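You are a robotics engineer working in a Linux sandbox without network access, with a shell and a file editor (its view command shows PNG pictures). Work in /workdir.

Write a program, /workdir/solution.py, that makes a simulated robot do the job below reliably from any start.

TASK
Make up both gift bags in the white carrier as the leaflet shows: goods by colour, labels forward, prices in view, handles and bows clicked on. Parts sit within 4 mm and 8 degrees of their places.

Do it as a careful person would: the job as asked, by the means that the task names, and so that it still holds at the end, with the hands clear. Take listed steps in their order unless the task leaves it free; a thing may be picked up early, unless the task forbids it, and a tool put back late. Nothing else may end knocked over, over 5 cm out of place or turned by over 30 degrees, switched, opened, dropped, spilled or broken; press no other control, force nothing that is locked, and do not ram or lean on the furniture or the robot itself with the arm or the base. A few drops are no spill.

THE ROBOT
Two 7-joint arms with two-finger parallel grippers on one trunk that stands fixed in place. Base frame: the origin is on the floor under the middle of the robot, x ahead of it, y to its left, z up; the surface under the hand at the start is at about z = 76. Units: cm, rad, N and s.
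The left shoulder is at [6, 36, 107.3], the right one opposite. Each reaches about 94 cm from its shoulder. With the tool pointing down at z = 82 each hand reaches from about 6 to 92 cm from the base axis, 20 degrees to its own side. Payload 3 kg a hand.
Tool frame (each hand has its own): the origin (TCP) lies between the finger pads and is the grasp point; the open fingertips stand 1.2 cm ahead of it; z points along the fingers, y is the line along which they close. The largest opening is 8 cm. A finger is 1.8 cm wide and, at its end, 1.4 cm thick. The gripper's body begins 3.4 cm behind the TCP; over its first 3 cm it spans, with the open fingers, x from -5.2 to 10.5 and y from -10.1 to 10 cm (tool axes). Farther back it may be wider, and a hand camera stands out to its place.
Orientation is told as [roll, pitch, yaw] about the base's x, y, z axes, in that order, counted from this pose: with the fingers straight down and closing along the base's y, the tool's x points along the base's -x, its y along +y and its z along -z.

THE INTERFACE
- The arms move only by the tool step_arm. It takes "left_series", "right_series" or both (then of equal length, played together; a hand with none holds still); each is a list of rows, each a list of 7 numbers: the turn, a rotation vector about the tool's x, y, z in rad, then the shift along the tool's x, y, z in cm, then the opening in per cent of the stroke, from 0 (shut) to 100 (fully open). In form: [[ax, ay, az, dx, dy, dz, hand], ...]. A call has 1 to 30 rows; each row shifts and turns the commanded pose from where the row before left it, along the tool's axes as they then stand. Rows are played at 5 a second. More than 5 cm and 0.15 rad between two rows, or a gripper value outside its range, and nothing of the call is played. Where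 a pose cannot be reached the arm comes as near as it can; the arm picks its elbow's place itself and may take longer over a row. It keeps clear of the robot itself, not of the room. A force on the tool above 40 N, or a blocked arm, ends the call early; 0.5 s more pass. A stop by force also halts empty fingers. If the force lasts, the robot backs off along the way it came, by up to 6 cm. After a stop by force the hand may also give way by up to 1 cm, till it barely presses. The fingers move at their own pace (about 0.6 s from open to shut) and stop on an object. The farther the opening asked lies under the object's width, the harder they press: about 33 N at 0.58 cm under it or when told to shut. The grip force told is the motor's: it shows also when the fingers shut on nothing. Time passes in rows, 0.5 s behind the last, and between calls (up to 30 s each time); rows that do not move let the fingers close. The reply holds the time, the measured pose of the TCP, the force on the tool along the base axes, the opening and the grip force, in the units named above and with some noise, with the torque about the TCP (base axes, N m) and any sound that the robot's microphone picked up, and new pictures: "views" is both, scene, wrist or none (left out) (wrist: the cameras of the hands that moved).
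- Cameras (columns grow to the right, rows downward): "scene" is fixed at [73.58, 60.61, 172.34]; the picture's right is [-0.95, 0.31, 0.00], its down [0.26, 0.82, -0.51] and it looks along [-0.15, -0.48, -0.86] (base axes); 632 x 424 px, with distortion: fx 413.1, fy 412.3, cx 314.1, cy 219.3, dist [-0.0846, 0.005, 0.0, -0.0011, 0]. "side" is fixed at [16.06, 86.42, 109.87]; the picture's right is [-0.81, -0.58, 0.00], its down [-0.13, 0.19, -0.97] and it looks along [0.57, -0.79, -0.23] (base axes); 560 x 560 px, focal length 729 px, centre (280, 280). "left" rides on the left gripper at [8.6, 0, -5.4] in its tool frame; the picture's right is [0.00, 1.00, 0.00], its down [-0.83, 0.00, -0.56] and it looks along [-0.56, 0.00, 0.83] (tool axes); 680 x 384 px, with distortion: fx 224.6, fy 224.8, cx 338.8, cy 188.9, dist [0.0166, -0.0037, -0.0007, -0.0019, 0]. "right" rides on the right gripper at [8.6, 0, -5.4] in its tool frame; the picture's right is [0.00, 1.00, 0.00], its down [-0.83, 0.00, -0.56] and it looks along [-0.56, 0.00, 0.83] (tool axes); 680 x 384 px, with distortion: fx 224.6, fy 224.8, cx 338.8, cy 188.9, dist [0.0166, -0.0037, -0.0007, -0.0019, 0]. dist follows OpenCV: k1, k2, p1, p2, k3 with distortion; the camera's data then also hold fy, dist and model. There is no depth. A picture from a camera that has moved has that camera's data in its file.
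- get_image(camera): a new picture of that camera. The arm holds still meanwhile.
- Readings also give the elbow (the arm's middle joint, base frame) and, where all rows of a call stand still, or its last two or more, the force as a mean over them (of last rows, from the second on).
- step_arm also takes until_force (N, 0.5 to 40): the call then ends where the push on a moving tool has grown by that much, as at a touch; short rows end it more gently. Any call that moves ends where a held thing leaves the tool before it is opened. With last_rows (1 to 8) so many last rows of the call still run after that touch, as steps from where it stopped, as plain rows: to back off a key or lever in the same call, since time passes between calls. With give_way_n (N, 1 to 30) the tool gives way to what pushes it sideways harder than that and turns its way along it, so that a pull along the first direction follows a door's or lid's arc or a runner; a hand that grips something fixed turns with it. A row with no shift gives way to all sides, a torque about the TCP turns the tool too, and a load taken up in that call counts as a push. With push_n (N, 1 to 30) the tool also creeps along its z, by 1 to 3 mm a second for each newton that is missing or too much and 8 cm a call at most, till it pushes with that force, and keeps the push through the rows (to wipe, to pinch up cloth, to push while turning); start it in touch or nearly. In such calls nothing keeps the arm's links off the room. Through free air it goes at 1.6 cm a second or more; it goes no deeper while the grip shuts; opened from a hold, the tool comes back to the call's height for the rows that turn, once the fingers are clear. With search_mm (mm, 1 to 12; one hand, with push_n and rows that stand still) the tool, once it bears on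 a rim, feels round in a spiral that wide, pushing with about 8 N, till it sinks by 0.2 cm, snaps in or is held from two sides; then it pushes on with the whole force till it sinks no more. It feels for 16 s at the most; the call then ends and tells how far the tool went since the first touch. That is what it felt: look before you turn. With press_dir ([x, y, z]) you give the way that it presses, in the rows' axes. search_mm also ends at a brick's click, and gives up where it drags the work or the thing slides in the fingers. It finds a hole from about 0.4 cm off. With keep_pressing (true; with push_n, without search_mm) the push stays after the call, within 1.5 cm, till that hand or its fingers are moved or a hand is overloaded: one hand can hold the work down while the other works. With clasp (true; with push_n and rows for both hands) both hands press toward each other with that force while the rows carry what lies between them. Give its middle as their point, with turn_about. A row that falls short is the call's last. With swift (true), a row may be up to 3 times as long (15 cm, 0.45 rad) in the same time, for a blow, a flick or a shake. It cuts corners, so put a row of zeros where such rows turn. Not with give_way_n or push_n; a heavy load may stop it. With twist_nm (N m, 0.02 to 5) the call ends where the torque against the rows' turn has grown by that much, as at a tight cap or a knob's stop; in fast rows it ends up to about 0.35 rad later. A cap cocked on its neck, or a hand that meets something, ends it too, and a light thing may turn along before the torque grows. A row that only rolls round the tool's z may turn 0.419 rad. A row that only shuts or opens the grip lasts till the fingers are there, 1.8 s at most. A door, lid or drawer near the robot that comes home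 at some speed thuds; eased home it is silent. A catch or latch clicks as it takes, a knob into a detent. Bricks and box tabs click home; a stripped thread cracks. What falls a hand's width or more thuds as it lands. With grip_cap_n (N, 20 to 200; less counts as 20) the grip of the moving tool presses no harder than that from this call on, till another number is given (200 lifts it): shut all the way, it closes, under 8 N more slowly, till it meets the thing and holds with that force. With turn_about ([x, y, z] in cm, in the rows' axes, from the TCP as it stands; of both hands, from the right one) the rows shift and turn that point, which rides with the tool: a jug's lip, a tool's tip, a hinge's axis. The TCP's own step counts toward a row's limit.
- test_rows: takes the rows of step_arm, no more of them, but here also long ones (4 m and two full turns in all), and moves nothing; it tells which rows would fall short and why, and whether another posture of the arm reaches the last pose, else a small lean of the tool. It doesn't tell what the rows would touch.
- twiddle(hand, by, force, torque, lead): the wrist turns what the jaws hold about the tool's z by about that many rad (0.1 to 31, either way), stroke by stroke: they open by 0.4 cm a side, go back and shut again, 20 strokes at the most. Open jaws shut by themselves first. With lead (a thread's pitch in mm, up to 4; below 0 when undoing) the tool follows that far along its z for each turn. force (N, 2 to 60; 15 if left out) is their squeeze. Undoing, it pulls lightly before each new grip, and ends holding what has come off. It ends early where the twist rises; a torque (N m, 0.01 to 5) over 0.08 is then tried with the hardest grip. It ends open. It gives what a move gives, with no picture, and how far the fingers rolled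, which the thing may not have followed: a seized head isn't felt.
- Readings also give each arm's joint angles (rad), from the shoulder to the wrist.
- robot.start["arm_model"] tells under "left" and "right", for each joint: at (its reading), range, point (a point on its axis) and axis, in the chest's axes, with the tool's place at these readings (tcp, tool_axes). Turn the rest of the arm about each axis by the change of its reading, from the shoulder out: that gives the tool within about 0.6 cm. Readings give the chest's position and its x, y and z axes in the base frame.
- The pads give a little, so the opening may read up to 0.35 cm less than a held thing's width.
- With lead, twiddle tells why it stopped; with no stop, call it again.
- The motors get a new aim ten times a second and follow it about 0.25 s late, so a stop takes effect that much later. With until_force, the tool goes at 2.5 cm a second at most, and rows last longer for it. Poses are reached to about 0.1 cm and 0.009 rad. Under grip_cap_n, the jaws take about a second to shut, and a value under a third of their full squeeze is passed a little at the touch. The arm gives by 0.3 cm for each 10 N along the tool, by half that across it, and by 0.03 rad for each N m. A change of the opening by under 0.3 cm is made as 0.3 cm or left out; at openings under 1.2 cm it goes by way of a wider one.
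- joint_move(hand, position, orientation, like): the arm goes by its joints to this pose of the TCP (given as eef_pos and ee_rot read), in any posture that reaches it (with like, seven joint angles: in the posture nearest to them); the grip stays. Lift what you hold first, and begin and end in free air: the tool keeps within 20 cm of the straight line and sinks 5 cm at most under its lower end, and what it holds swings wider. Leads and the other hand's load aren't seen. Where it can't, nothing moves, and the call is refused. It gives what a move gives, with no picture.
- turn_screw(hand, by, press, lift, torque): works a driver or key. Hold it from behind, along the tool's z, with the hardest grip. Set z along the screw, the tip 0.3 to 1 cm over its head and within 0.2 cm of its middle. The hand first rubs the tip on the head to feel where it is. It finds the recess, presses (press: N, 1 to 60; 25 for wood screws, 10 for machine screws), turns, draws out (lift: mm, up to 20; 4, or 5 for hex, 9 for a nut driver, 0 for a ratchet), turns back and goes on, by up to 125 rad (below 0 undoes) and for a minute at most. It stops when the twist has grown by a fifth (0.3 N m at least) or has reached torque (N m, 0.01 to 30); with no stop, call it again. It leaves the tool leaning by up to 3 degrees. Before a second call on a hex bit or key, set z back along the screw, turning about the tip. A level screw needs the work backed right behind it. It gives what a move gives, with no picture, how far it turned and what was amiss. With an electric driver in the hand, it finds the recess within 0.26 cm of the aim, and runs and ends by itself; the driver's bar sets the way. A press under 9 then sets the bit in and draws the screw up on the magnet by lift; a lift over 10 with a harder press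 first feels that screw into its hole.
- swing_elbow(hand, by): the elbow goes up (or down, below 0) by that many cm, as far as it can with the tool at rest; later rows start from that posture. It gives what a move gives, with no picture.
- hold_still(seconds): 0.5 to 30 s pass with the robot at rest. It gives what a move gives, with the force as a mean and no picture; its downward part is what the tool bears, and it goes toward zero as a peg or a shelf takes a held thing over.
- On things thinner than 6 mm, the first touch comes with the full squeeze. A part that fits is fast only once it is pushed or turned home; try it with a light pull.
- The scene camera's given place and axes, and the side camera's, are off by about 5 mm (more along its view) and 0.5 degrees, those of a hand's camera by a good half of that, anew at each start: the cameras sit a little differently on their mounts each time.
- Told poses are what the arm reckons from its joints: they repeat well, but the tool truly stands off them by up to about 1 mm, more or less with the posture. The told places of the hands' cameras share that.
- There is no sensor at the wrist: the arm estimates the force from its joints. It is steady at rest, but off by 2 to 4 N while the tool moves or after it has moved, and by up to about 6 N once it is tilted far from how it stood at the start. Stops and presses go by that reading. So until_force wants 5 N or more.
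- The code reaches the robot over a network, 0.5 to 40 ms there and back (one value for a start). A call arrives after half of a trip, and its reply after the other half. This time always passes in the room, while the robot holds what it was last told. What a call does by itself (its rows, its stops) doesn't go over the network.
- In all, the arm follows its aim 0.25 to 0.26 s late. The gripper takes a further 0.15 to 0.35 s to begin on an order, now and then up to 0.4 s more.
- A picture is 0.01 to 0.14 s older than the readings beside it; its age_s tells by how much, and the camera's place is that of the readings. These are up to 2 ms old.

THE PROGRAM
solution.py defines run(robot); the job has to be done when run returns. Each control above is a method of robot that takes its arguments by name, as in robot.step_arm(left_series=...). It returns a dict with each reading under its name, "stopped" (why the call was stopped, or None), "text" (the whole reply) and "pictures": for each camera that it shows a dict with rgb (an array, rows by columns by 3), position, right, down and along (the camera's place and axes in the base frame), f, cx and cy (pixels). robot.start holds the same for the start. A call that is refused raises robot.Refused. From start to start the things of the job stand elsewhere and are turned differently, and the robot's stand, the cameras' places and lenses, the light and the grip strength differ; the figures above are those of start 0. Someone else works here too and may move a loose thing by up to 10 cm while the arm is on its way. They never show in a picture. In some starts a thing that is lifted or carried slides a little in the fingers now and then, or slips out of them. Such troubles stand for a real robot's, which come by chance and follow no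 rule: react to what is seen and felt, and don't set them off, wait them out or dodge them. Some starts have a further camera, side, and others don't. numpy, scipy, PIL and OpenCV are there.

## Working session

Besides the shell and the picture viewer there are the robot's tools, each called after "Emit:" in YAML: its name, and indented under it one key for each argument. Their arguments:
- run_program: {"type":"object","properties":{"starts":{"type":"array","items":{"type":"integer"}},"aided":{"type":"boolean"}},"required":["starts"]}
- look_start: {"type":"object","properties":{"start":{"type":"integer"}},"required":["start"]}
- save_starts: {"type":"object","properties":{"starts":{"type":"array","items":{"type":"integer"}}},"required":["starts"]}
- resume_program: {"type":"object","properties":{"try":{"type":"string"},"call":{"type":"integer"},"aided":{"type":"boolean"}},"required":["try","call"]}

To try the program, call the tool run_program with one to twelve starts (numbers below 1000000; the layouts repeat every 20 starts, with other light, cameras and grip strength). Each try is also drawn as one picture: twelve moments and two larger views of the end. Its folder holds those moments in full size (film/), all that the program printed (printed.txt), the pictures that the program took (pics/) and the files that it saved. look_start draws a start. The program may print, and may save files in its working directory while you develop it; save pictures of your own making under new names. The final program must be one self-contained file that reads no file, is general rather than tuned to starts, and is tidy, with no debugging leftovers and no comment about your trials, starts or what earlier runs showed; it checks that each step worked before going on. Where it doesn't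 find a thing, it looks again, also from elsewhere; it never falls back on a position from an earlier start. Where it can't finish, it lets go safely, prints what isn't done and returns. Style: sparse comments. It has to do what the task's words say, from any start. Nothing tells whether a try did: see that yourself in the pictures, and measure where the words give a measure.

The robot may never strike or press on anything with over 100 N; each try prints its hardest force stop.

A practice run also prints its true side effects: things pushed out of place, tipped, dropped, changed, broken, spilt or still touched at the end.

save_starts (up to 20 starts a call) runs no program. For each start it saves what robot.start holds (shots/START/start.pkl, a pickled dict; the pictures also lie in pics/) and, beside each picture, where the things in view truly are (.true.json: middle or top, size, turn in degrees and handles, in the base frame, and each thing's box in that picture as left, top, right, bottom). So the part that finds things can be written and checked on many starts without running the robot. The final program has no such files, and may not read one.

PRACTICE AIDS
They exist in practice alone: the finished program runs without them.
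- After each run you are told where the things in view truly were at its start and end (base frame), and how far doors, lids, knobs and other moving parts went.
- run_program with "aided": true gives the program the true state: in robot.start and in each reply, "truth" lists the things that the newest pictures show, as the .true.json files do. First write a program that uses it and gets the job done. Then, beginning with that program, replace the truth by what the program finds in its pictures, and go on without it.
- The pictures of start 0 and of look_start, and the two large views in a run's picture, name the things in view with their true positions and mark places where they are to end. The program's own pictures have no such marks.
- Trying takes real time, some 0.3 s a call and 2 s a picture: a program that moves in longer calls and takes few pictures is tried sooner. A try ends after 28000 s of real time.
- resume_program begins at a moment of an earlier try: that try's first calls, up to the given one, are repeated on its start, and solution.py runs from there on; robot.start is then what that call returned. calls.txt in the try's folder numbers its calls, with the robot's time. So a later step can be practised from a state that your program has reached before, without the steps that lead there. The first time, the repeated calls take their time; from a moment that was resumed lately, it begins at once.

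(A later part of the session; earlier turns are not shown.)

```bash
cd /workdir && sed -n 1,140p src/f_find.py && cat tmp/bowfit6.py && cat tmp/b259.py
```

```text
# ---------------------------------------------------------------- finding things anywhere on the table

AREA = np.array([(46, -64, TABLE + 0.2), (100, 64, TABLE + 21)])
VOXEL = 0.4
UPRIGHT, TUMBLED = (1, 1, 0.4, 0.3, 0.3, 10), (1, 1, 0.6, 10, 10, 10)


def on_plane(view, image, origin, across, down, size):
    """The picture laid out on a grid of points, with zero for those that the camera can't see."""
    H = view.K @ inv(view.pose)[:3] @ np.array([(*across, 0), (*down, 0), (*origin, 1)]).T
    laid = cv2.warpPerspective(image, H, size, flags=cv2.INTER_LINEAR | cv2.WARP_INVERSE_MAP)
    if H[2, 2] + min(0, H[2, 0] * size[0]) + min(0, H[2, 1] * size[1]) < 0:
        laid[H[2, 0] * np.arange(size[0]) + H[2, 1] * np.arange(size[1])[:, None] + H[2, 2] < 0] = 0
    return laid


def best_views(thing, pose, views, count=8):
    """The views that show most of a thing."""
    points = apply(pose, thing.shape.corners[::max(1, len(thing.shape.corners) // 12)])
    worth = np.array([v.shows(points).mean() / apart(v.pose, frame(points.mean(0)))[0] for v in views])
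    return [views[i] for i in np.argsort(-worth)[:count] if worth[i] > 0]


def refined(thing, pose, views, others, spread, reach=10):
    """The belief that a guessed pose leads to."""
    trial = Thing(thing.kind, thing.colour, pose)
    belief = Belief(trial, frame(trial.middle), spread)
    near = [t for t in others if np.linalg.norm(t.middle - trial.middle) < t.shape.radius + 22]
    views = best_views(thing, pose, views)
    if views:
        fit([belief], views, near, reach)
    return belief


def find_printed(thing, views, others):
    """The most likely belief about an upright thing whose flat print faces the robot."""
    level, yaws, step = {"leaflet": (TABLE, range(-18, 19, 6), 1.5), "carrier": (TABLE, range(-19, 20, 2), 0.5),
                         "flag": (TABLE + 0.8, range(-24, 25, 12), 0.5)}[thing.kind]
    own = thing.prints[0]
    small = cv2.resize(own.image, None, fx=0.5, fy=0.5, interpolation=cv2.INTER_AREA)
    m, span = own.MARGIN, int(62 / own.step / 2)
    corner = own.points[m:m + 2, m:m + 2].mean((0, 1))
    across, down = 2 * (own.points[m, m + 1] - own.points[m, m]), 2 * (own.points[m + 1, m] - own.points[m, m])
    size = small.shape[1] + 2 * span, small.shape[0] + 2
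    frames = [upright(x, 0, level, yaw - 90) for yaw in yaws for x in np.arange(50, 98, step)]
    scores = np.zeros((len(frames), 2 * span + 1))
    for view in views:
        image = cv2.GaussianBlur(view.pale, (0, 0), 1)
        for score, T in zip(scores, frames):
            if apply(inv(T), view.pose[:3, 3])[1] < corner[1] - 4:
                laid = on_plane(view, image, apply(T, corner - span * across - down), T[:3, :3] @ across, T[:3, :3] @ down, size)
                score += np.maximum(cv2.matchTemplate(laid, small, cv2.TM_CCOEFF_NORMED).max(0), 0) ** 4
    best = zip(*np.unravel_index(np.argsort(-scores, None)[:2000], scores.shape))
    poses = [frames[i] @ frame((j - span) * across) for i, j in best]
    poses = [T for T in poses if all(apart(T, t.pose)[0] > 2.5 for t in others if t.kind == thing.kind)]
    spread = (1, 1, 0.1, 0.3, 3 if thing.kind == "flag" else 0.3, 6)
    beliefs = [refined(thing, T, views, others, spread) for T in distinct(poses, (0, 0, 0), 12 if thing.kind == "flag" else 3, 2.5)]
    for belief in beliefs:
        belief.score = sum(own.likeness(belief.pose, v) for v in views) / np.linalg.norm(stripes(own.image, 11))
    return max(beliefs, key=lambda b: b.score, default=None)


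def covered(view, bodies):
    mask = np.zeros(view.size[::-1], np.uint8)
    mask[-26:] = 1
    for shape, T in bodies:
        for solid in shape.solids:
            corners = apply(T, solid.corners)
            if solid.look != CLEAR and apply(inv(view.pose), corners)[:, 2].min() > 0.5:
                cv2.fillConvexPoly(mask, cv2.convexHull(view.project(corners).round().astype(np.int32)), 1)
    return cv2.dilate(mask, np.ones((5, 5)))


def occupancy(colour, views, others):
    """For each voxel over the table that no other thing fills, the share of the views in which it has this colour."""
    nx, ny, nz = ((AREA[1] - AREA[0]) / VOXEL).astype(int)
    sums = np.zeros((nz, nx, ny, 2), np.float32)
    for view in views:
        rgb = view.rgb
        own, rival = (cv2.dilate(tint(rgb, c), np.ones((2, 2))) for c in sorted(COLOURS, key=colour.__ne__))
        free = 1 - covered(view, [*view.screens, *((t.shape, t.pose) for t in others if t.colour)])
        image = np.dstack([own * free, (1 - 0.7 * rival) * free]).astype(np.float32)
        for k in range(nz):
            sums[k] += on_plane(view, image, AREA[0] + k * VOXEL * EZ, VOXEL * EY, VOXEL * EX, (ny, nx))
    volume = np.moveaxis(sums[..., 0] / (sums[..., 1] + 0.6), 0, -1)
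    cells = np.argwhere(volume > 0.15)
    for other in others:
        local = apply(inv(other.pose), AREA[0] + VOXEL * cells)
        near = np.nonzero(((local > other.shape.low - 0.4) & (local < other.shape.high + 0.4)).all(1))[0]
        volume[tuple(cells[near[other.shape.gap(local[near]) < (0.3 if other.colour else 0)]].T)] = 0
    return volume


@lru_cache(None)
def rests(kind):
    """The ways a part can stand, and those it can lie: its frames on a support."""
    lying = {"tote": [], "bow": [turn(EY, roll) @ turn(EX, tilt) @ turn(EZ, face) for roll in (-20, 0, 20)
                                 for tilt in (60, 82, 104) for face in (0, 180)]}.get(kind, [turn(EX, 90)])
    yaws = range(0, 360, {"tote": 6, "handle": 6}.get(kind, 15))
    return [[turn(EZ, yaw) @ shift(0, 0, -apply(tilt, SHAPES[kind].corners)[:, 2].min()) @ tilt for tilt in tilts for yaw in yaws]
            for tilts in ([np.eye(4)], lying) if tilts]


@lru_cache(None)
def probes(kind):
    """Points that must have the part's colour, the first being its anchor, and points round it that should not."""
    shape, random = SHAPES[kind], np.random.default_rng(0)
    tinted = Shape([s for s in shape.solids if s.look == TINT])
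    anchor, lowest = {"handle": ((0, 0, 16.1), 4), "tote": ((0, -5.2, 9.1), 8),
                      "gel": ((0, 0, 15.4), 10.5)}.get(kind, ((0, 0, 4.5), -1))
    points = random.uniform((*shape.low[:2] - 2, lowest), shape.high + 2, (30000, 3))
    gap = tinted.gap(points)
    return np.vstack([anchor, points[(gap > -0.4) & (gap < -0.05)][:120]]), points[(gap > 0.4) & (gap < 1)][:120]


def guesses(kind, frames, volume, anyhow=False):
    """Poses, sorted by how well the part fills a patch of its colour and no more; at the frames' heights, or anyhow."""
    core, shell = probes(kind)
    pad, poses, scores = 55, [], []
    wide = np.ascontiguousarray(np.pad(volume ** 2, pad))
    strides, wide = np.array(wide.strides) // wide.itemsize, wide.ravel()
    spots = [np.argwhere(layer > 0.45) for layer in np.moveaxis(volume, 2, 0)]
    fullest = np.c_[np.unravel_index(np.argsort(-volume, None)[:2500], volume.shape)]
    for T in frames:
        anchor = apply(T, core[0])
        inner, outer = (np.round((apply(T, p) - anchor) / VOXEL).astype(int) @ strides for p in (core, shell))
        heights = anchor[2] + np.array([0, 0.4, 0.8] + [-0.4, 1.3] * (kind == "bow")) - (AREA[0, 2] - TABLE)
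        cells = fullest if anyhow else np.vstack([np.c_[spots[k], np.full(len(spots[k]), k)]
                                                  for k in np.unique(np.round(heights / VOXEL).astype(int))])
        at = (cells + pad) @ strides
        for count in (16, None):
            score = wide[at[:, None] + inner[:count]].mean(1) - 0.5 * wide[at[:, None] + outer[:count]].mean(1)
            order = np.argsort(-score)[:300 if anyhow else 1500]
            cells, at, score = cells[order], at[order], score[order]
        peaks = range(2) if anyhow else np.sort(np.unique(cells[:, :2] // 5, axis=0, return_index=True)[1])[:12]
        poses += [moved(T, AREA[0] + VOXEL * cells[i] - anchor) for i in peaks]
        scores += list(score[peaks])
    return [poses[i] for i in np.argsort(scores)[::-1]]
import sys
A=sys.argv[1:]; __name__='x'
exec(open('tmp/bowfit2.py').read())
PRE={**pickle.load(open('tmp/bowpre0.pkl','rb')),**pickle.load(open('tmp/bowpre1.pkl','rb'))}
def ready(k):
    V,bow,handle,others,t=setup(cases[k]); bow.put(PRE[k][0]); handle.put(PRE[k][1]); return V,bow,handle,others,t
if A[:1]==['gap']:
  R=[]
  for k in range(len(cases)):
    V,bow,handle,others,t=ready(k); tcp=inv(bow.holder.grip)[:3,3]; G=np.arange(.3,.6,.02); an=fan(18,.5)
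    starts=np.array([bow.pose@frame(tcp)@turn(EX,a)@frame(-tcp*(1,0,1)) for a in an])
    S=np.array([sum(tint(sample(v.rgb,v.project(np.array([apply(T,[(0,s*g,z) for s in(-1,1) for z in (.2,.35,.5,.65)]) for T in starts]))),bow.colour).mean(1) for v in V) for g in G])
    side=max(abs(unit(v.pose[:3,3]-bow.pose[:3,3])@bow.pose[:3,0]) for v in V)
    m=S.max(1); R.append((side,bow.holder.name=='left',cases[k][5][0]['widths'][bow.holder.name],G[m>m.max()-0.02].mean()))
  R=np.array(R); print(np.percentile(R[:,0],[0,5,10,25,50])); R=R[R[:,0]>.97]
  for lo in (2.5,2.9,3.1,3.2,3.3): s=R[(R[:,2]>=lo)&(R[:,2]<{2.5:2.9,2.9:3.1,3.1:3.2,3.2:3.3,3.3:5}[lo])]; print(lo,len(s),s[:,3].mean(),s[:,3].std())
exec(open('tmp/lib.py').read())
V=load('runs/045_start259'); ims=[]
for a in (118,126):
    W=V[a:a+4]; s=W[-1].log; things=W[-1].things; bow=get(W[-1],'purple bow'); handle=get(W[-1],'purple handle')
    arm=Arm(W[0].hand); arm.pose=s['poses'][arm.name]; bow.holder=arm; arm.load=bow; bow.put(bow.pose); bow.squash(s['widths'][arm.name]/3.8)
    others=[t for t in things if t not in(bow,handle)]
    measure([bow,handle],W,others); sharpen(bow,handle,W,others); print(p6(inv(bow.pose)@arm.pose),[v.pose[:3,3]-bow.pose[:3,3] for v in W])
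    clip=Shape(bow.shape.solids[:3]+[box((-2.5,2.5),(-2.5,2.5),(-3.5,3),BULK)][:0])
    for v in W:
        im=overlay(v,[(clip,bow.pose),(handle.shape,handle.pose)],z=4,crop=False); c=v.project(bow.pose[None,:3,3])[0]*4
        if v.pose[2,1]>-0.05: c=v.size*4-c
        ims.append(cv2.getRectSubPix(im,(340,400),(float(c[0]),float(c[1]))))
sheet(ims,4)
for a in (118,122,126,130):
    W=V[a:a+4]; print(a,[(v.hand,round(v.log['time'])) for v in W])
    for v in W[1:2]+V[a+4:a+5]:
        b=get(v,'purple bow'); h=get(v,'purple handle'); T=v.log['poses']['right']
        print('  tcp',p6(T),'clip',b.pose[:3,3],'top',apply(h.pose,(0,0,16.1)),'tcp in bow',p6(inv(b.pose)@T)[:3],[(t['name'][7:11],t['centre'],t['tilt'],t['yaw']) for t in v.log['truth'] if t['name'] in('purple clip bow','purple tote handle')])
```

```bash
cd /workdir && cat tmp/bowfit2.py; ls tmp/bowfit*.py; cat tmp/bowfit5.py; cat tmp/ed.py; cat tmp/lib.py; cat build.sh; cat src/x_dev.py
```

```text
exec(open('tmp/lib.py').read())
cases=pickle.load(open('tmp/bowcases.pkl','rb'))
def setup(c):
    run,ids,col,ok,n,S=c; V=[]
    for s in S:
        h=s['hand']; o='left' if h=='right' else 'right'; L=Lens(); L.fix,L.white=s['lens']
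        V.append(View(dict(s['pic'],rgb=cv2.imdecode(s['png'],1)),L,[(fingers(round(s['widths'][h],1)),s['poses'][h]),(fingers(round(s['widths'][o],1)),s['poses'][o]),(PALM,s['poses'][o])]))
    s=S[-1]; things=[Thing(*t) for t in s['things']]; bow=[t for t in things if t.name==col+' bow'][0]; handle=[t for t in things if t.name==col+' handle'][0]
    arm=Arm(S[0]['hand']); arm.pose=s['poses'][arm.name]; bow.holder=arm; arm.load=bow; bow.put(bow.pose); bow.squash(s['widths'][arm.name]/3.8)
    tr=[t for x in S for t in x['truth'] or [] if t['name']==col+' clip bow']
    return V,bow,handle,[t for t in things if t not in(bow,handle)],tr[-1] if tr else None
def err(T,t):
    if t is None: return ''
    return '%s y%.0f t%.0f/%d'%((apply(T,(0,0,t['size'][2]/2))-t['centre']).round(1),(heading(T[:3,0])-t['yaw']+180)%360-180,np.degrees(np.arccos(T[2,2])),t['tilt'])
if __name__=='__main__':
  for k in range(int(sys.argv[1]),len(cases),2):
    c=cases[k]; V,bow,handle,others,t=setup(c); T0=bow.pose
    measure([bow,handle],V,others); T1=bow.pose; c1=bow.clarity*.3*.85
    solids=bow.shape.solids; clip=Thing('bow',bow.colour,T1,Shape(solids[:3]+[Solid(s.corners,BULK) for s in solids[3:]])); R=[]
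    for a in (-12,-6,0,6,12):
        start=T1@shift(0,0,5)@turn(EX,a)@shift(0,0,-5)
        b=Belief(clip,start@shift(0,0,1),(0.25,0.25,0.25,0.7,0.7,0.7),start); fit([b],V,others+[handle],8); R.append(b)
    sharpen(bow,handle,V,others); T2=bow.pose; best=max(R,key=lambda b:b.score)
    print(k,c[0][5:],c[2][0],'ok' if c[3] else 'NO',c[4],'s%.2f'%c1,' '.join('%.2f@%.1f'%(b.score,(inv(T2)@b.pose)[1,3]) for b in R),'|',err(T2,t),'|',err(best.pose,t),flush=True)
tmp/bowfit.py
tmp/bowfit2.py
tmp/bowfit3.py
tmp/bowfit4.py
tmp/bowfit5.py
tmp/bowfit6.py
import sys
A=sys.argv[1:]; __name__='x'
exec(open('tmp/bowfit2.py').read())
_fit=fit; B=[]
def fit(b,*a): r=_fit(b,*a); B.append((b[0],b[0].score)); return r
for k in range(int(A[0]),len(cases),2):
    c=cases[k]; V,bow,handle,others,t=setup(c)
    measure([bow,handle],V,others); T1=bow.pose; B.clear(); sharpen(bow,handle,V,others)
    print(k,c[0][5:],c[2][0],'ok' if c[3] else 'NO',c[4],' '.join('%.2f/%.2f@%.1f'%(s,b.score-s,(inv(T1)@b.pose)[1,3]) for b,s in B),'|',err(bow.pose,t),flush=True)
def sub(f,a,b,n=1):
    f='/workdir/src/'+f; s=open(f).read(); assert a in s,(f,a); open(f,'w').write(s.replace(a,b,n))
import pickle,sys,time,glob,os
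sys.path.insert(0,'/workdir/tmp')
from mont import mont
for _f in sorted(glob.glob('/workdir/src/[a-m]_*.py')): exec(compile(open(_f).read(),_f,'exec'))
np.set_printoptions(precision=2,suppress=True,linewidth=170)
def bright(a,g=0.7): return np.clip((a/255.)**g*255,0,255).astype(np.uint8)
def oldviews(S):
    out=[]
    for s in S:
        L=Lens(); sc=[(fingers(round(s['w'],1)),s['T'])]
        if 'poses' in s:
            o='left' if s['hand']=='right' else 'right'; sc+=[(fingers(round(s['widths'][o],1)),s['poses'][o]),(PALM,s['poses'][o])]
        v=View(s['pic'],L,sc); L.fix=inv(v.told)@s['C']; L.white=np.float32({'left':(195,162,140),'right':(190,176,160)}[s['hand']]); v.tag=s['tag']; out.append(v)
    return out
def overlay(v,items,z=2,others=(),crop=True,size=None,text=''):
    im=cv2.resize(bright(v.raw[...,::-1]),None,fx=z,fy=z,interpolation=cv2.INTER_CUBIC); U=[]
    for k,(sh,T) in enumerate(items):
        P=outline(sh,T,v.pose[:3,3])[0]
        if len(P): P=P[v.shows(P,[b for j,b in enumerate(items) if j!=k]+list(others))]
        for u in (v.project(P)+.5)*z-.5: cv2.circle(im,(int(round(u[0]*8)),int(round(u[1]*8))),6,[(0,255,0),(255,255,0),(0,0,255)][min(k,1)],-1,cv2.LINE_AA,3)
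        if k==0: U=v.project(apply(T,sh.corners))*z
    if crop:
        lo,hi=np.clip(U.min(0),0,v.size*z),np.clip(U.max(0),0,v.size*z); c=(lo+hi)/2; r=int(max((hi-lo).max()/2*1.15,40))
        im=cv2.getRectSubPix(im,(2*r,2*r),(float(c[0]),float(c[1])))
        im=cv2.resize(im,(size or 480,)*2,interpolation=cv2.INTER_AREA if 2*r>(size or 480) else cv2.INTER_CUBIC)
    if v.pose[2,1]>-0.05: im=cv2.rotate(im,cv2.ROTATE_180)
    if text: cv2.putText(im,text,(5,16),0,0.5,(0,0,0),3); cv2.putText(im,text,(5,16),0,0.5,(0,255,255),1)
    return im
def rect(v,T,plane,lim,ppc=40,grid=1,label=''):
    ax,val=plane; u=np.arange(lim[0],lim[1],1/ppc); w=np.arange(lim[3],lim[2],-1/ppc); U,V=np.meshgrid(u,w)
    P=np.stack({'z':[U,V,0*U+val],'y':[U,0*U+val,V],'x':[0*U+val,U,V]}[ax],-1)
    px=v.project(apply(T,P)).astype(np.float32)
    o=bright(cv2.remap(v.raw,px[...,0],px[...,1],cv2.INTER_CUBIC))[...,::-1].copy()
    for a in np.arange(np.ceil(lim[0]),lim[1],grid):
        for b in np.arange(np.ceil(lim[2]),lim[3],grid):
            cv2.drawMarker(o,(int(round((a-lim[0])*ppc)),int(round((lim[3]-b)*ppc))),(0,255,0) if a and b else (255,255,0),cv2.MARKER_CROSS,5,1)
        cv2.putText(o,'%g'%a,(int((a-lim[0])*ppc)-5,12),0,0.4,(255,0,0),1)
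    for b in np.arange(np.ceil(lim[2]),lim[3],grid): cv2.putText(o,'%g'%b,(0,int((lim[3]-b)*ppc)+4),0,0.4,(255,0,0),1)
    cv2.putText(o,label+' %s=%g'%plane,(25,30),0,0.55,(0,0,0),2)
    return o
def p6(T): return np.r_[T[:3,3],Rotation.from_matrix(T[:3,:3]).as_euler('xyz',degrees=True)]
from truth import things as _things
NAMES={'gift tote':'tote','rose pouf':'pouf','shower gel':'gel','body mist':'mist','tote handle':'handle','clip bow':'bow','price flag':'flag','bag carrier':'carrier','bag leaflet':'leaflet'}
def from_truth(ts):
    out=[]
    for t in ts:
        k=[v for n,v in NAMES.items() if n in t['name']]
        if not k: continue
        k=k[0]; c={'purple':'purple','violet':'purple','orange':'orange','citrus':'orange'}.get(t['name'].split()[0])
        if k=='leaflet': continue
        T=upright(*t['centre'],t['yaw'])@turn(EX,t['tilt'] if k!='flag' else -t['tilt'])@shift(0,0,-t['size'][2]/2)
        out.append(Thing(k,c,T))
    return out
OFFS={0:(0,0),1:(0,0),2:(5,5),3:(5,5),4:(0,0),5:(-5,-5),6:(0,10),7:(5,0),8:(5,5),9:(0,0),10:(5,0),11:(0,5),12:(5,5),13:(0,5),14:(5,-10),15:(-5,5),16:(5,-10),17:(0,-5),18:(0,-10),19:(-5,10)}
def load(run):
    run=glob.glob('/workdir/runs/%03d_*'%run)[0] if isinstance(run,int) else run
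    V=[]; lenses={}
    for k,s in enumerate(pickle.load(open(run+'/log.pkl','rb'))):
        h=s['hand']; o='left' if h=='right' else 'right'
        if h not in lenses: lenses[h]=Lens(); lenses[h].fix,lenses[h].white=s['lens']
        sc=[(fingers(round(s['widths'][h],1)),s['poses'][h]),(fingers(round(s['widths'][o],1)),s['poses'][o]),(PALM,s['poses'][o])]
        v=View(dict(s['pic'],rgb=cv2.imdecode(s['png'],1)),lenses[h],sc); v.tag,v.id,v.hand,v.log=s['tag'],k,h,s; del s['png']
        v.things=[Thing(*t) for t in s['things'] if t[0] in SHAPES]; V.append(v)
    return V
def upr(v,txt=True):
    a=bright(v.raw[...,::-1]).copy()
    if v.pose[2,1]>-0.05: a=cv2.rotate(a,cv2.ROTATE_180)
    if txt: cv2.putText(a,f"{v.id} {v.hand[0]} {v.tag}",(10,20),0,0.7,(0,255,0),2)
    return a
def get(v,name): return [t for t in v.things if t.name==name][0]
def truths(V):
    seen={}
    for v in V:
        for t in v.log['truth'] or []: seen[t['name'],tuple(t['centre'])]=t
    return list(seen.values())
def rig_at(V,k):
    """a Rig (no robot) as it stood at view k"""
    s=V[k].log; rig=Rig.__new__(Rig); rig.robot=None; rig.overview=V[:16]; rig.things=V[k].things
    rig.left,rig.right=rig.arms=[Arm(h) for h in HANDS]; rig.left.other,rig.right.other=rig.right,rig.left
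    for a in rig.arms:
        a.aim=a.pose=s['poses'][a.name]; a.joints=s['joints'][a.name]; a.width=a.opening=s['widths'][a.name]; a.lens=[v for v in V if v.hand==a.name][0].lens
    survey_table(rig)
    return rig
def hold(rig,arm,part): arm.load,part.holder=part,arm; part.put(part.pose)
def sheet(ims,cols,f='/workdir/tmp/o.png'):
    h=max(i.shape[0] for i in ims); w=max(i.shape[1] for i in ims); rows=-(-len(ims)//cols); S=np.zeros((rows*h,cols*w,3),np.uint8)
    for k,i in enumerate(ims): S[k//cols*h:k//cols*h+i.shape[0],k%cols*w:k%cols*w+i.shape[1]]=i
    cv2.imwrite(f,S)
#!/bin/bash
# build.sh -> final solution.py ; build.sh dev [FILE...] -> with dev helpers ; build.sh resume RUNDIR CALL [FILE...]
cd /workdir
if [ "$1" = dev ]; then shift; cat src/[a-m]_*.py src/x_dev.py "$@" > solution.py
elif [ "$1" = resume ]; then (cat src/[a-m]_*.py src/x_dev.py; echo "RESUME=('/workdir/runs/$2',$3)"; shift 3; cat /dev/null "$@") > solution.py
else cat src/[a-m]_*.py > solution.py; fi
python -c "import ast;ast.parse(open('/workdir/solution.py').read())" && wc -l solution.py


# ================================================================ development only
import pickle, time, sys, traceback, os, re
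np.set_printoptions(precision=2, suppress=True, linewidth=220)
NAMES = {'gift tote': 'tote', 'rose pouf': 'pouf', 'shower gel': 'gel', 'body mist': 'mist', 'tote handle': 'handle', 'clip bow': 'bow', 'price flag': 'flag', 'bag carrier': 'carrier'}
def p6(T): return np.r_[T[:3, 3], Rotation.from_matrix(T[:3, :3]).as_euler('xyz', degrees=True)]
def s6(T): x = p6(T); return '[%.2f %.2f %.2f|%.1f %.1f %.1f]' % tuple(x)
def from_truth(ts):
    out = []
    for t in ts:
        k = [v for n, v in NAMES.items() if n in t['name']]
        if not k: continue
        k = k[0]; c = {'purple': 'purple', 'violet': 'purple', 'orange': 'orange', 'citrus': 'orange'}.get(t['name'].split()[0])
        out.append(Thing(k, c, upright(*t['centre'], t['yaw']) @ turn(EX, t['tilt'] if k != 'flag' else -t['tilt']) @ shift(0, 0, -t['size'][2] / 2))); out[-1].t = t
    return out
LOG, TAG, TRACE, CALLS, TRUTH, T0 = [], [''], [], [0], [None], time.time()
def note(*a): TRACE.append(' '.join(str(x) for x in a))
class Proxy:
    def __init__(s, r): s.r = r; s.start = r.start; s.Refused = r.Refused
    def __getattr__(s, n):
        def call(**k):
            CALLS[0] += 1; rep = getattr(s.r, n)(**k)
            if n == 'get_image': TRUTH[0] = rep.get('truth'); return rep
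            h = 'left' if 'left_series' in k or k.get('hand') == 'left' else 'right'
            extra = [l for l in rep['text'].split('\n') if not re.match(r'(time|left_|right_|chest|truth|(left|right) joints allow)', l) and l.strip()]
            opts = {a: (np.round(b, 2).tolist() if a == 'press_dir' else b) for a, b in k.items() if 'series' not in a and a not in ('position', 'orientation', 'like')}
            note('  #%d %.1f %s %s' % (CALLS[0], rep['time'], h[0], n if n != 'step_arm' else len(k[h + '_series'])), opts or '', np.round(rep[h + '_eef_pos'], 2), 'F', np.round(rep[h + '_ft_force'], 1), 'w', rep[h + '_grip_width'], ' / '.join(extra)[:260])
            return rep
        return call
def versus(t):
    c = [u for u in from_truth(TRUTH[0] or []) if u.name == t.name]
    if not c or t.pose is None: return ''
    mid = apply(t.pose, (0, 0, c[0].t['size'][2] / 2)); u = min(c, key=lambda u: np.linalg.norm(u.t['centre'] - mid))
    return 'err %s yaw %.1f tilt %.1f/%s' % (mid - u.t['centre'], (heading(t.pose[:3, 0]) - u.t['yaw'] + 180) % 360 - 180, np.degrees(np.arccos(min(1, t.pose[2, 2]))), u.t['tilt'])
def _shoot(self, arm):
    r = self.robot.get_image(camera=arm.name); pic = r['pictures'][arm.name]
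    v = View(pic, arm.lens, arm.bodies()[:1] + arm.other.bodies()); v.id = len(LOG)
    LOG.append(dict(tag=TAG[0], hand=arm.name, pic={k: x for k, x in pic.items() if k != 'rgb'}, png=cv2.imencode('.jpg', pic['rgb'], [1, 97, cv2.IMWRITE_JPEG_SAMPLING_FACTOR, cv2.IMWRITE_JPEG_SAMPLING_FACTOR_444])[1], lens=arm.lens, truth=r.get('truth'), time=self.reply['time'],
                    poses={a.name: a.pose for a in self.arms}, widths={a.name: a.width for a in self.arms}, joints={a.name: a.joints for a in self.arms}, things=[(t.kind, t.colour, t.pose) for t in self.known()]))
    note('  #%d view %d %s' % (CALLS[0], v.id, arm.name[0])); return v
Rig.shoot = _shoot
_fit = fit
SCORES = {}
def fit(beliefs, views, *a):
    r = _fit(beliefs, views, *a)
    for b in beliefs: SCORES.setdefault(b.thing, []).append(b)
    return r
_measure, _find = measure, find
def measure(things, views, others, spreads=None):
    SCORES.clear(); old = [t.pose for t in things]; r = _measure(things, views, others, spreads)
    for t, T in zip(things, old):
        m = frame(t.shape.middle); S = SCORES[t]
        note('    fit', [getattr(v, 'id', -1) for v in views], t.name, 's' + '/'.join('%.2f' % b.score for b in S[:2] + S[2:][-2:]), 'n%d' % S[-1].support, 'd', s6(inv(T @ m) @ t.pose @ m), versus(t), 'LOST' * (t in r))
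    return r
def find(thing, views, others, *a, **k):
    SCORES.clear(); r = _find(thing, views, others, *a, **k)
    note('    find', thing.name, r, 's%.2f' % max([b.score for S in SCORES.values() for b in S] + [0]), s6(thing.pose) if r else '', 'unfaced' * (not thing.faced), versus(thing) if len(LOG) > 16 else '')
    return r
_sharpen = sharpen
def sharpen(bow, handle, views, others):
    SCORES.clear(); T = bow.pose; _sharpen(bow, handle, views, others)
    note('    fit clip', ['%.2f' % b.score for S in SCORES.values() for b in S], 'd', s6(inv(T) @ bow.pose), versus(bow))
_plan = plan
def plan(*a):
    t = time.time(); r = _plan(*a)
    if time.time() - t > 8: note('   plan took %.0fs' % (time.time() - t))
    return r
def wrap(name):
    f = getattr(Job, name)
    def g(self, *a, **k):
        part = [x for x in a if isinstance(x, Thing)][:1]; old = TAG[0]
        TAG[0] = (part[0].name + ' ' if part else '') + name
        st = [x for x in a if isinstance(x, Step)]
        if name != 'lower': note(TAG[0].upper() if name == 'install' else ' ' + TAG[0], *(['%s %s c%.1f w%.1f' % (st[0].arm.name, st[0].action, st[0].cost, st[0].grasp.width), s6(st[0].grasp.frame)] if st else []))
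        if name == 'install': checkpoint(self.rig, part[0].name)
        try: r = f(self, *a, **k)
        except Trouble as e: note('   !!', name, type(e).__name__, e); raise
        finally: TAG[0] = old
        if name == 'lower': note('   height %.2f' % r)
        if name == 'install': note(' = %s' % part[0].name, s6(inv(a[1].pose @ a[2]) @ part[0].pose) if part[0].pose is not None and len(a) > 1 and a[1].pose is not None else None, part[0].placed, 'real %.0fs' % (time.time() - T0))
        return r
    setattr(Job, name, g)
for _n in [n for n in vars(Job) if n in ('install', 'fetch', 'rest', 'hand_over', 'seat', 'seek', 'inspect', 'verify', 'put_down', 'lower', 'drag', 'jolted')]: wrap(_n)
STATES = {}
def checkpoint(rig, name):
    idx = {id(t): i for i, t in enumerate(rig.things)}
    STATES[CALLS[0]] = dict(name=name, things=[(t.kind, t.colour, t.pose, t.faced, idx.get(id(t.host))) for t in rig.things], arms=[(a.aim, a.opening, a.lens.fix, a.lens.white) for a in rig.arms])
    note('checkpoint', CALLS[0])
def restore(rig, run, call):
    S = pickle.load(open(run + '/states.pkl', 'rb'))[call]; CALLS[0] = call
    rig.things = [Thing(*t[:3]) for t in S['things']]
    for t, s in zip(rig.things, S['things']):
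        t.faced = s[3]; t.lodge(None if s[4] is None else rig.things[s[4]], None if s[4] is None else inv(rig.things[s[4]].pose) @ t.pose); t.placed = s[4] is not None
    for a, s in zip(rig.arms, S['arms']): a.aim, a.opening, a.lens.fix, a.lens.white = s
    for s in pickle.load(open(run + '/log.pkl', 'rb'))[:16]:
        h = s['hand']; o = 'left' if h == 'right' else 'right'; s['lens'] = rig.arms[h == 'right'].lens; LOG.append(s)
        rig.overview.append(View(dict(s['pic'], rgb=cv2.imdecode(s['png'], 1)), s['lens'], [(fingers(8), s['poses'][h]), (PALM, s['poses'][o])]))
    survey_table(rig)
def dump():
    pickle.dump([dict(s, lens=(s['lens'].fix, s['lens'].white)) for s in LOG], open('log.pkl', 'wb'))
    pickle.dump(STATES, open('states.pkl', 'wb')); open('trace.txt', 'w').write('\n'.join(TRACE) + '\n')
_run, RESUME = run, None
def run(robot):
    global take_stock
    try:
        if RESUME: take_stock = lambda rig: restore(rig, *RESUME)
        _run(Proxy(robot))
    except BaseException:
        note(traceback.format_exc()); print(''.join(traceback.format_exc().splitlines(True)[-3:]))
    dump(); print('real %.0fs calls %d' % (time.time() - T0, CALLS[0]))
_refined = refined
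def refined(thing, pose, views, *a):
    r = _refined(thing, pose, views, *a)
    if thing.kind == 'board' and len(views) == 1: note('   board s%.2f n%d' % (r.score, r.support))
    return r
```

```bash
cd /workdir && cat src/a_geom.py | sed -n 1,110p; nproc; free -g
```

```text
import base64
import itertools
import zlib
from collections import namedtuple
from contextlib import contextmanager, suppress
from functools import lru_cache

import cv2
import numpy as np
from scipy.ndimage import map_coordinates
from scipy.optimize import least_squares
from scipy.sparse.csgraph import dijkstra
from scipy.spatial import ConvexHull, cKDTree
from scipy.spatial.transform import Rotation

HANDS = ("left", "right")
COLOURS = ("purple", "orange")
TABLE = 76.0
EX, EY, EZ = np.eye(3)


# ---------------------------------------------------------------- frames

def frame(p=(0, 0, 0), R=None):
    T = np.eye(4)
    T[:3, 3] = p
    if R is not None:
        T[:3, :3] = R
    return T


def shift(x=0.0, y=0.0, z=0.0):
    return frame((x, y, z))


def spin(vector):
    return cv2.Rodrigues(np.asarray(vector, float))[0]


def turn(axis, degrees):
    return frame(R=spin(np.asarray(axis, float) * np.radians(degrees)))


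def twist(x):
    return frame(x[:3], spin(x[3:]))


def inv(T):
    return frame(-T[:3, :3].T @ T[:3, 3], T[:3, :3].T)


def apply(T, points):
    return np.asarray(points, float) @ T[:3, :3].T + T[:3, 3]


def moved(T, by):
    return frame(T[:3, 3] + by, T[:3, :3])


def rotvec(R):
    return Rotation.from_matrix(R[..., :3, :3]).as_rotvec()


def apart(A, B):
    """Distance (cm) and angle (degrees) between two frames."""
    return np.linalg.norm(A[:3, 3] - B[:3, 3]), np.degrees(np.linalg.norm(rotvec(inv(A) @ B)))


def unit(v):
    v = np.asarray(v, float)
    return v / np.maximum(np.linalg.norm(v, axis=-1, keepdims=True), 1e-9)


def heading(v):
    return np.degrees(np.arctan2(v[1], v[0]))


def upright(x, y, z, yaw):
    return shift(x, y, z) @ turn(EZ, yaw)


DOWN = turn(EY, 180)


# ---------------------------------------------------------------- arm kinematics

SHOULDER = {"left": np.array([6.0, 36.0, 107.3]), "right": np.array([6.0, -36.0, 107.3])}
JOINT_SIGN = {"left": np.array([-1.0, 1, -1, 1, -1, 1, -1]), "right": np.ones(7)}
JOINT_LOW = np.array([-2.862, -1.728, -2.862, 0.47, -2.862, -0.576, -3.648])
JOINT_HIGH = np.array([2.862, 1.728, 2.862, 3.037, 2.862, 3.124, 2.077])
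LINKS = np.array([[0, 0, 0], [0, 0, 0], [8.25, 0, 31.6], [-8.25, 0, 38.4], [0, 0, 0], [-8.8, 0, 20.7], [0, 0, 0]])
LEVER = 30.0


def chain(hand, q):
    """Tool frames, joint points and joint axes for a batch of postures."""
    n = len(q)
    R, p = np.tile(np.eye(3), (n, 1, 1)), np.tile(SHOULDER[hand], (n, 1))
    points, axes = np.empty((n, 7, 3)), np.empty((n, 7, 3))
    a = q * JOINT_SIGN[hand]
    cos, sin = np.cos(a)[..., None], np.sin(a)[..., None]
    for j in range(7):
        k, u, v = (1, 2, 0) if j % 2 else (2, 0, 1)
        points[:, j], axes[:, j] = p, R[:, :, k] * JOINT_SIGN[hand][j]
        R[:, :, u], R[:, :, v] = (cos[:, j] * R[:, :, u] + sin[:, j] * R[:, :, v],
                                  cos[:, j] * R[:, :, v] - sin[:, j] * R[:, :, u])
        p = p + R @ LINKS[j]
    T = np.tile(np.eye(4), (n, 1, 1))
    T[:, :3, :3], T[:, :3, 3] = R, p
    return T, points, axes
2
               total        used        free      shared  buff/cache   available
Mem:               3           0           2           0           0           3
Swap:              0           0           0
```

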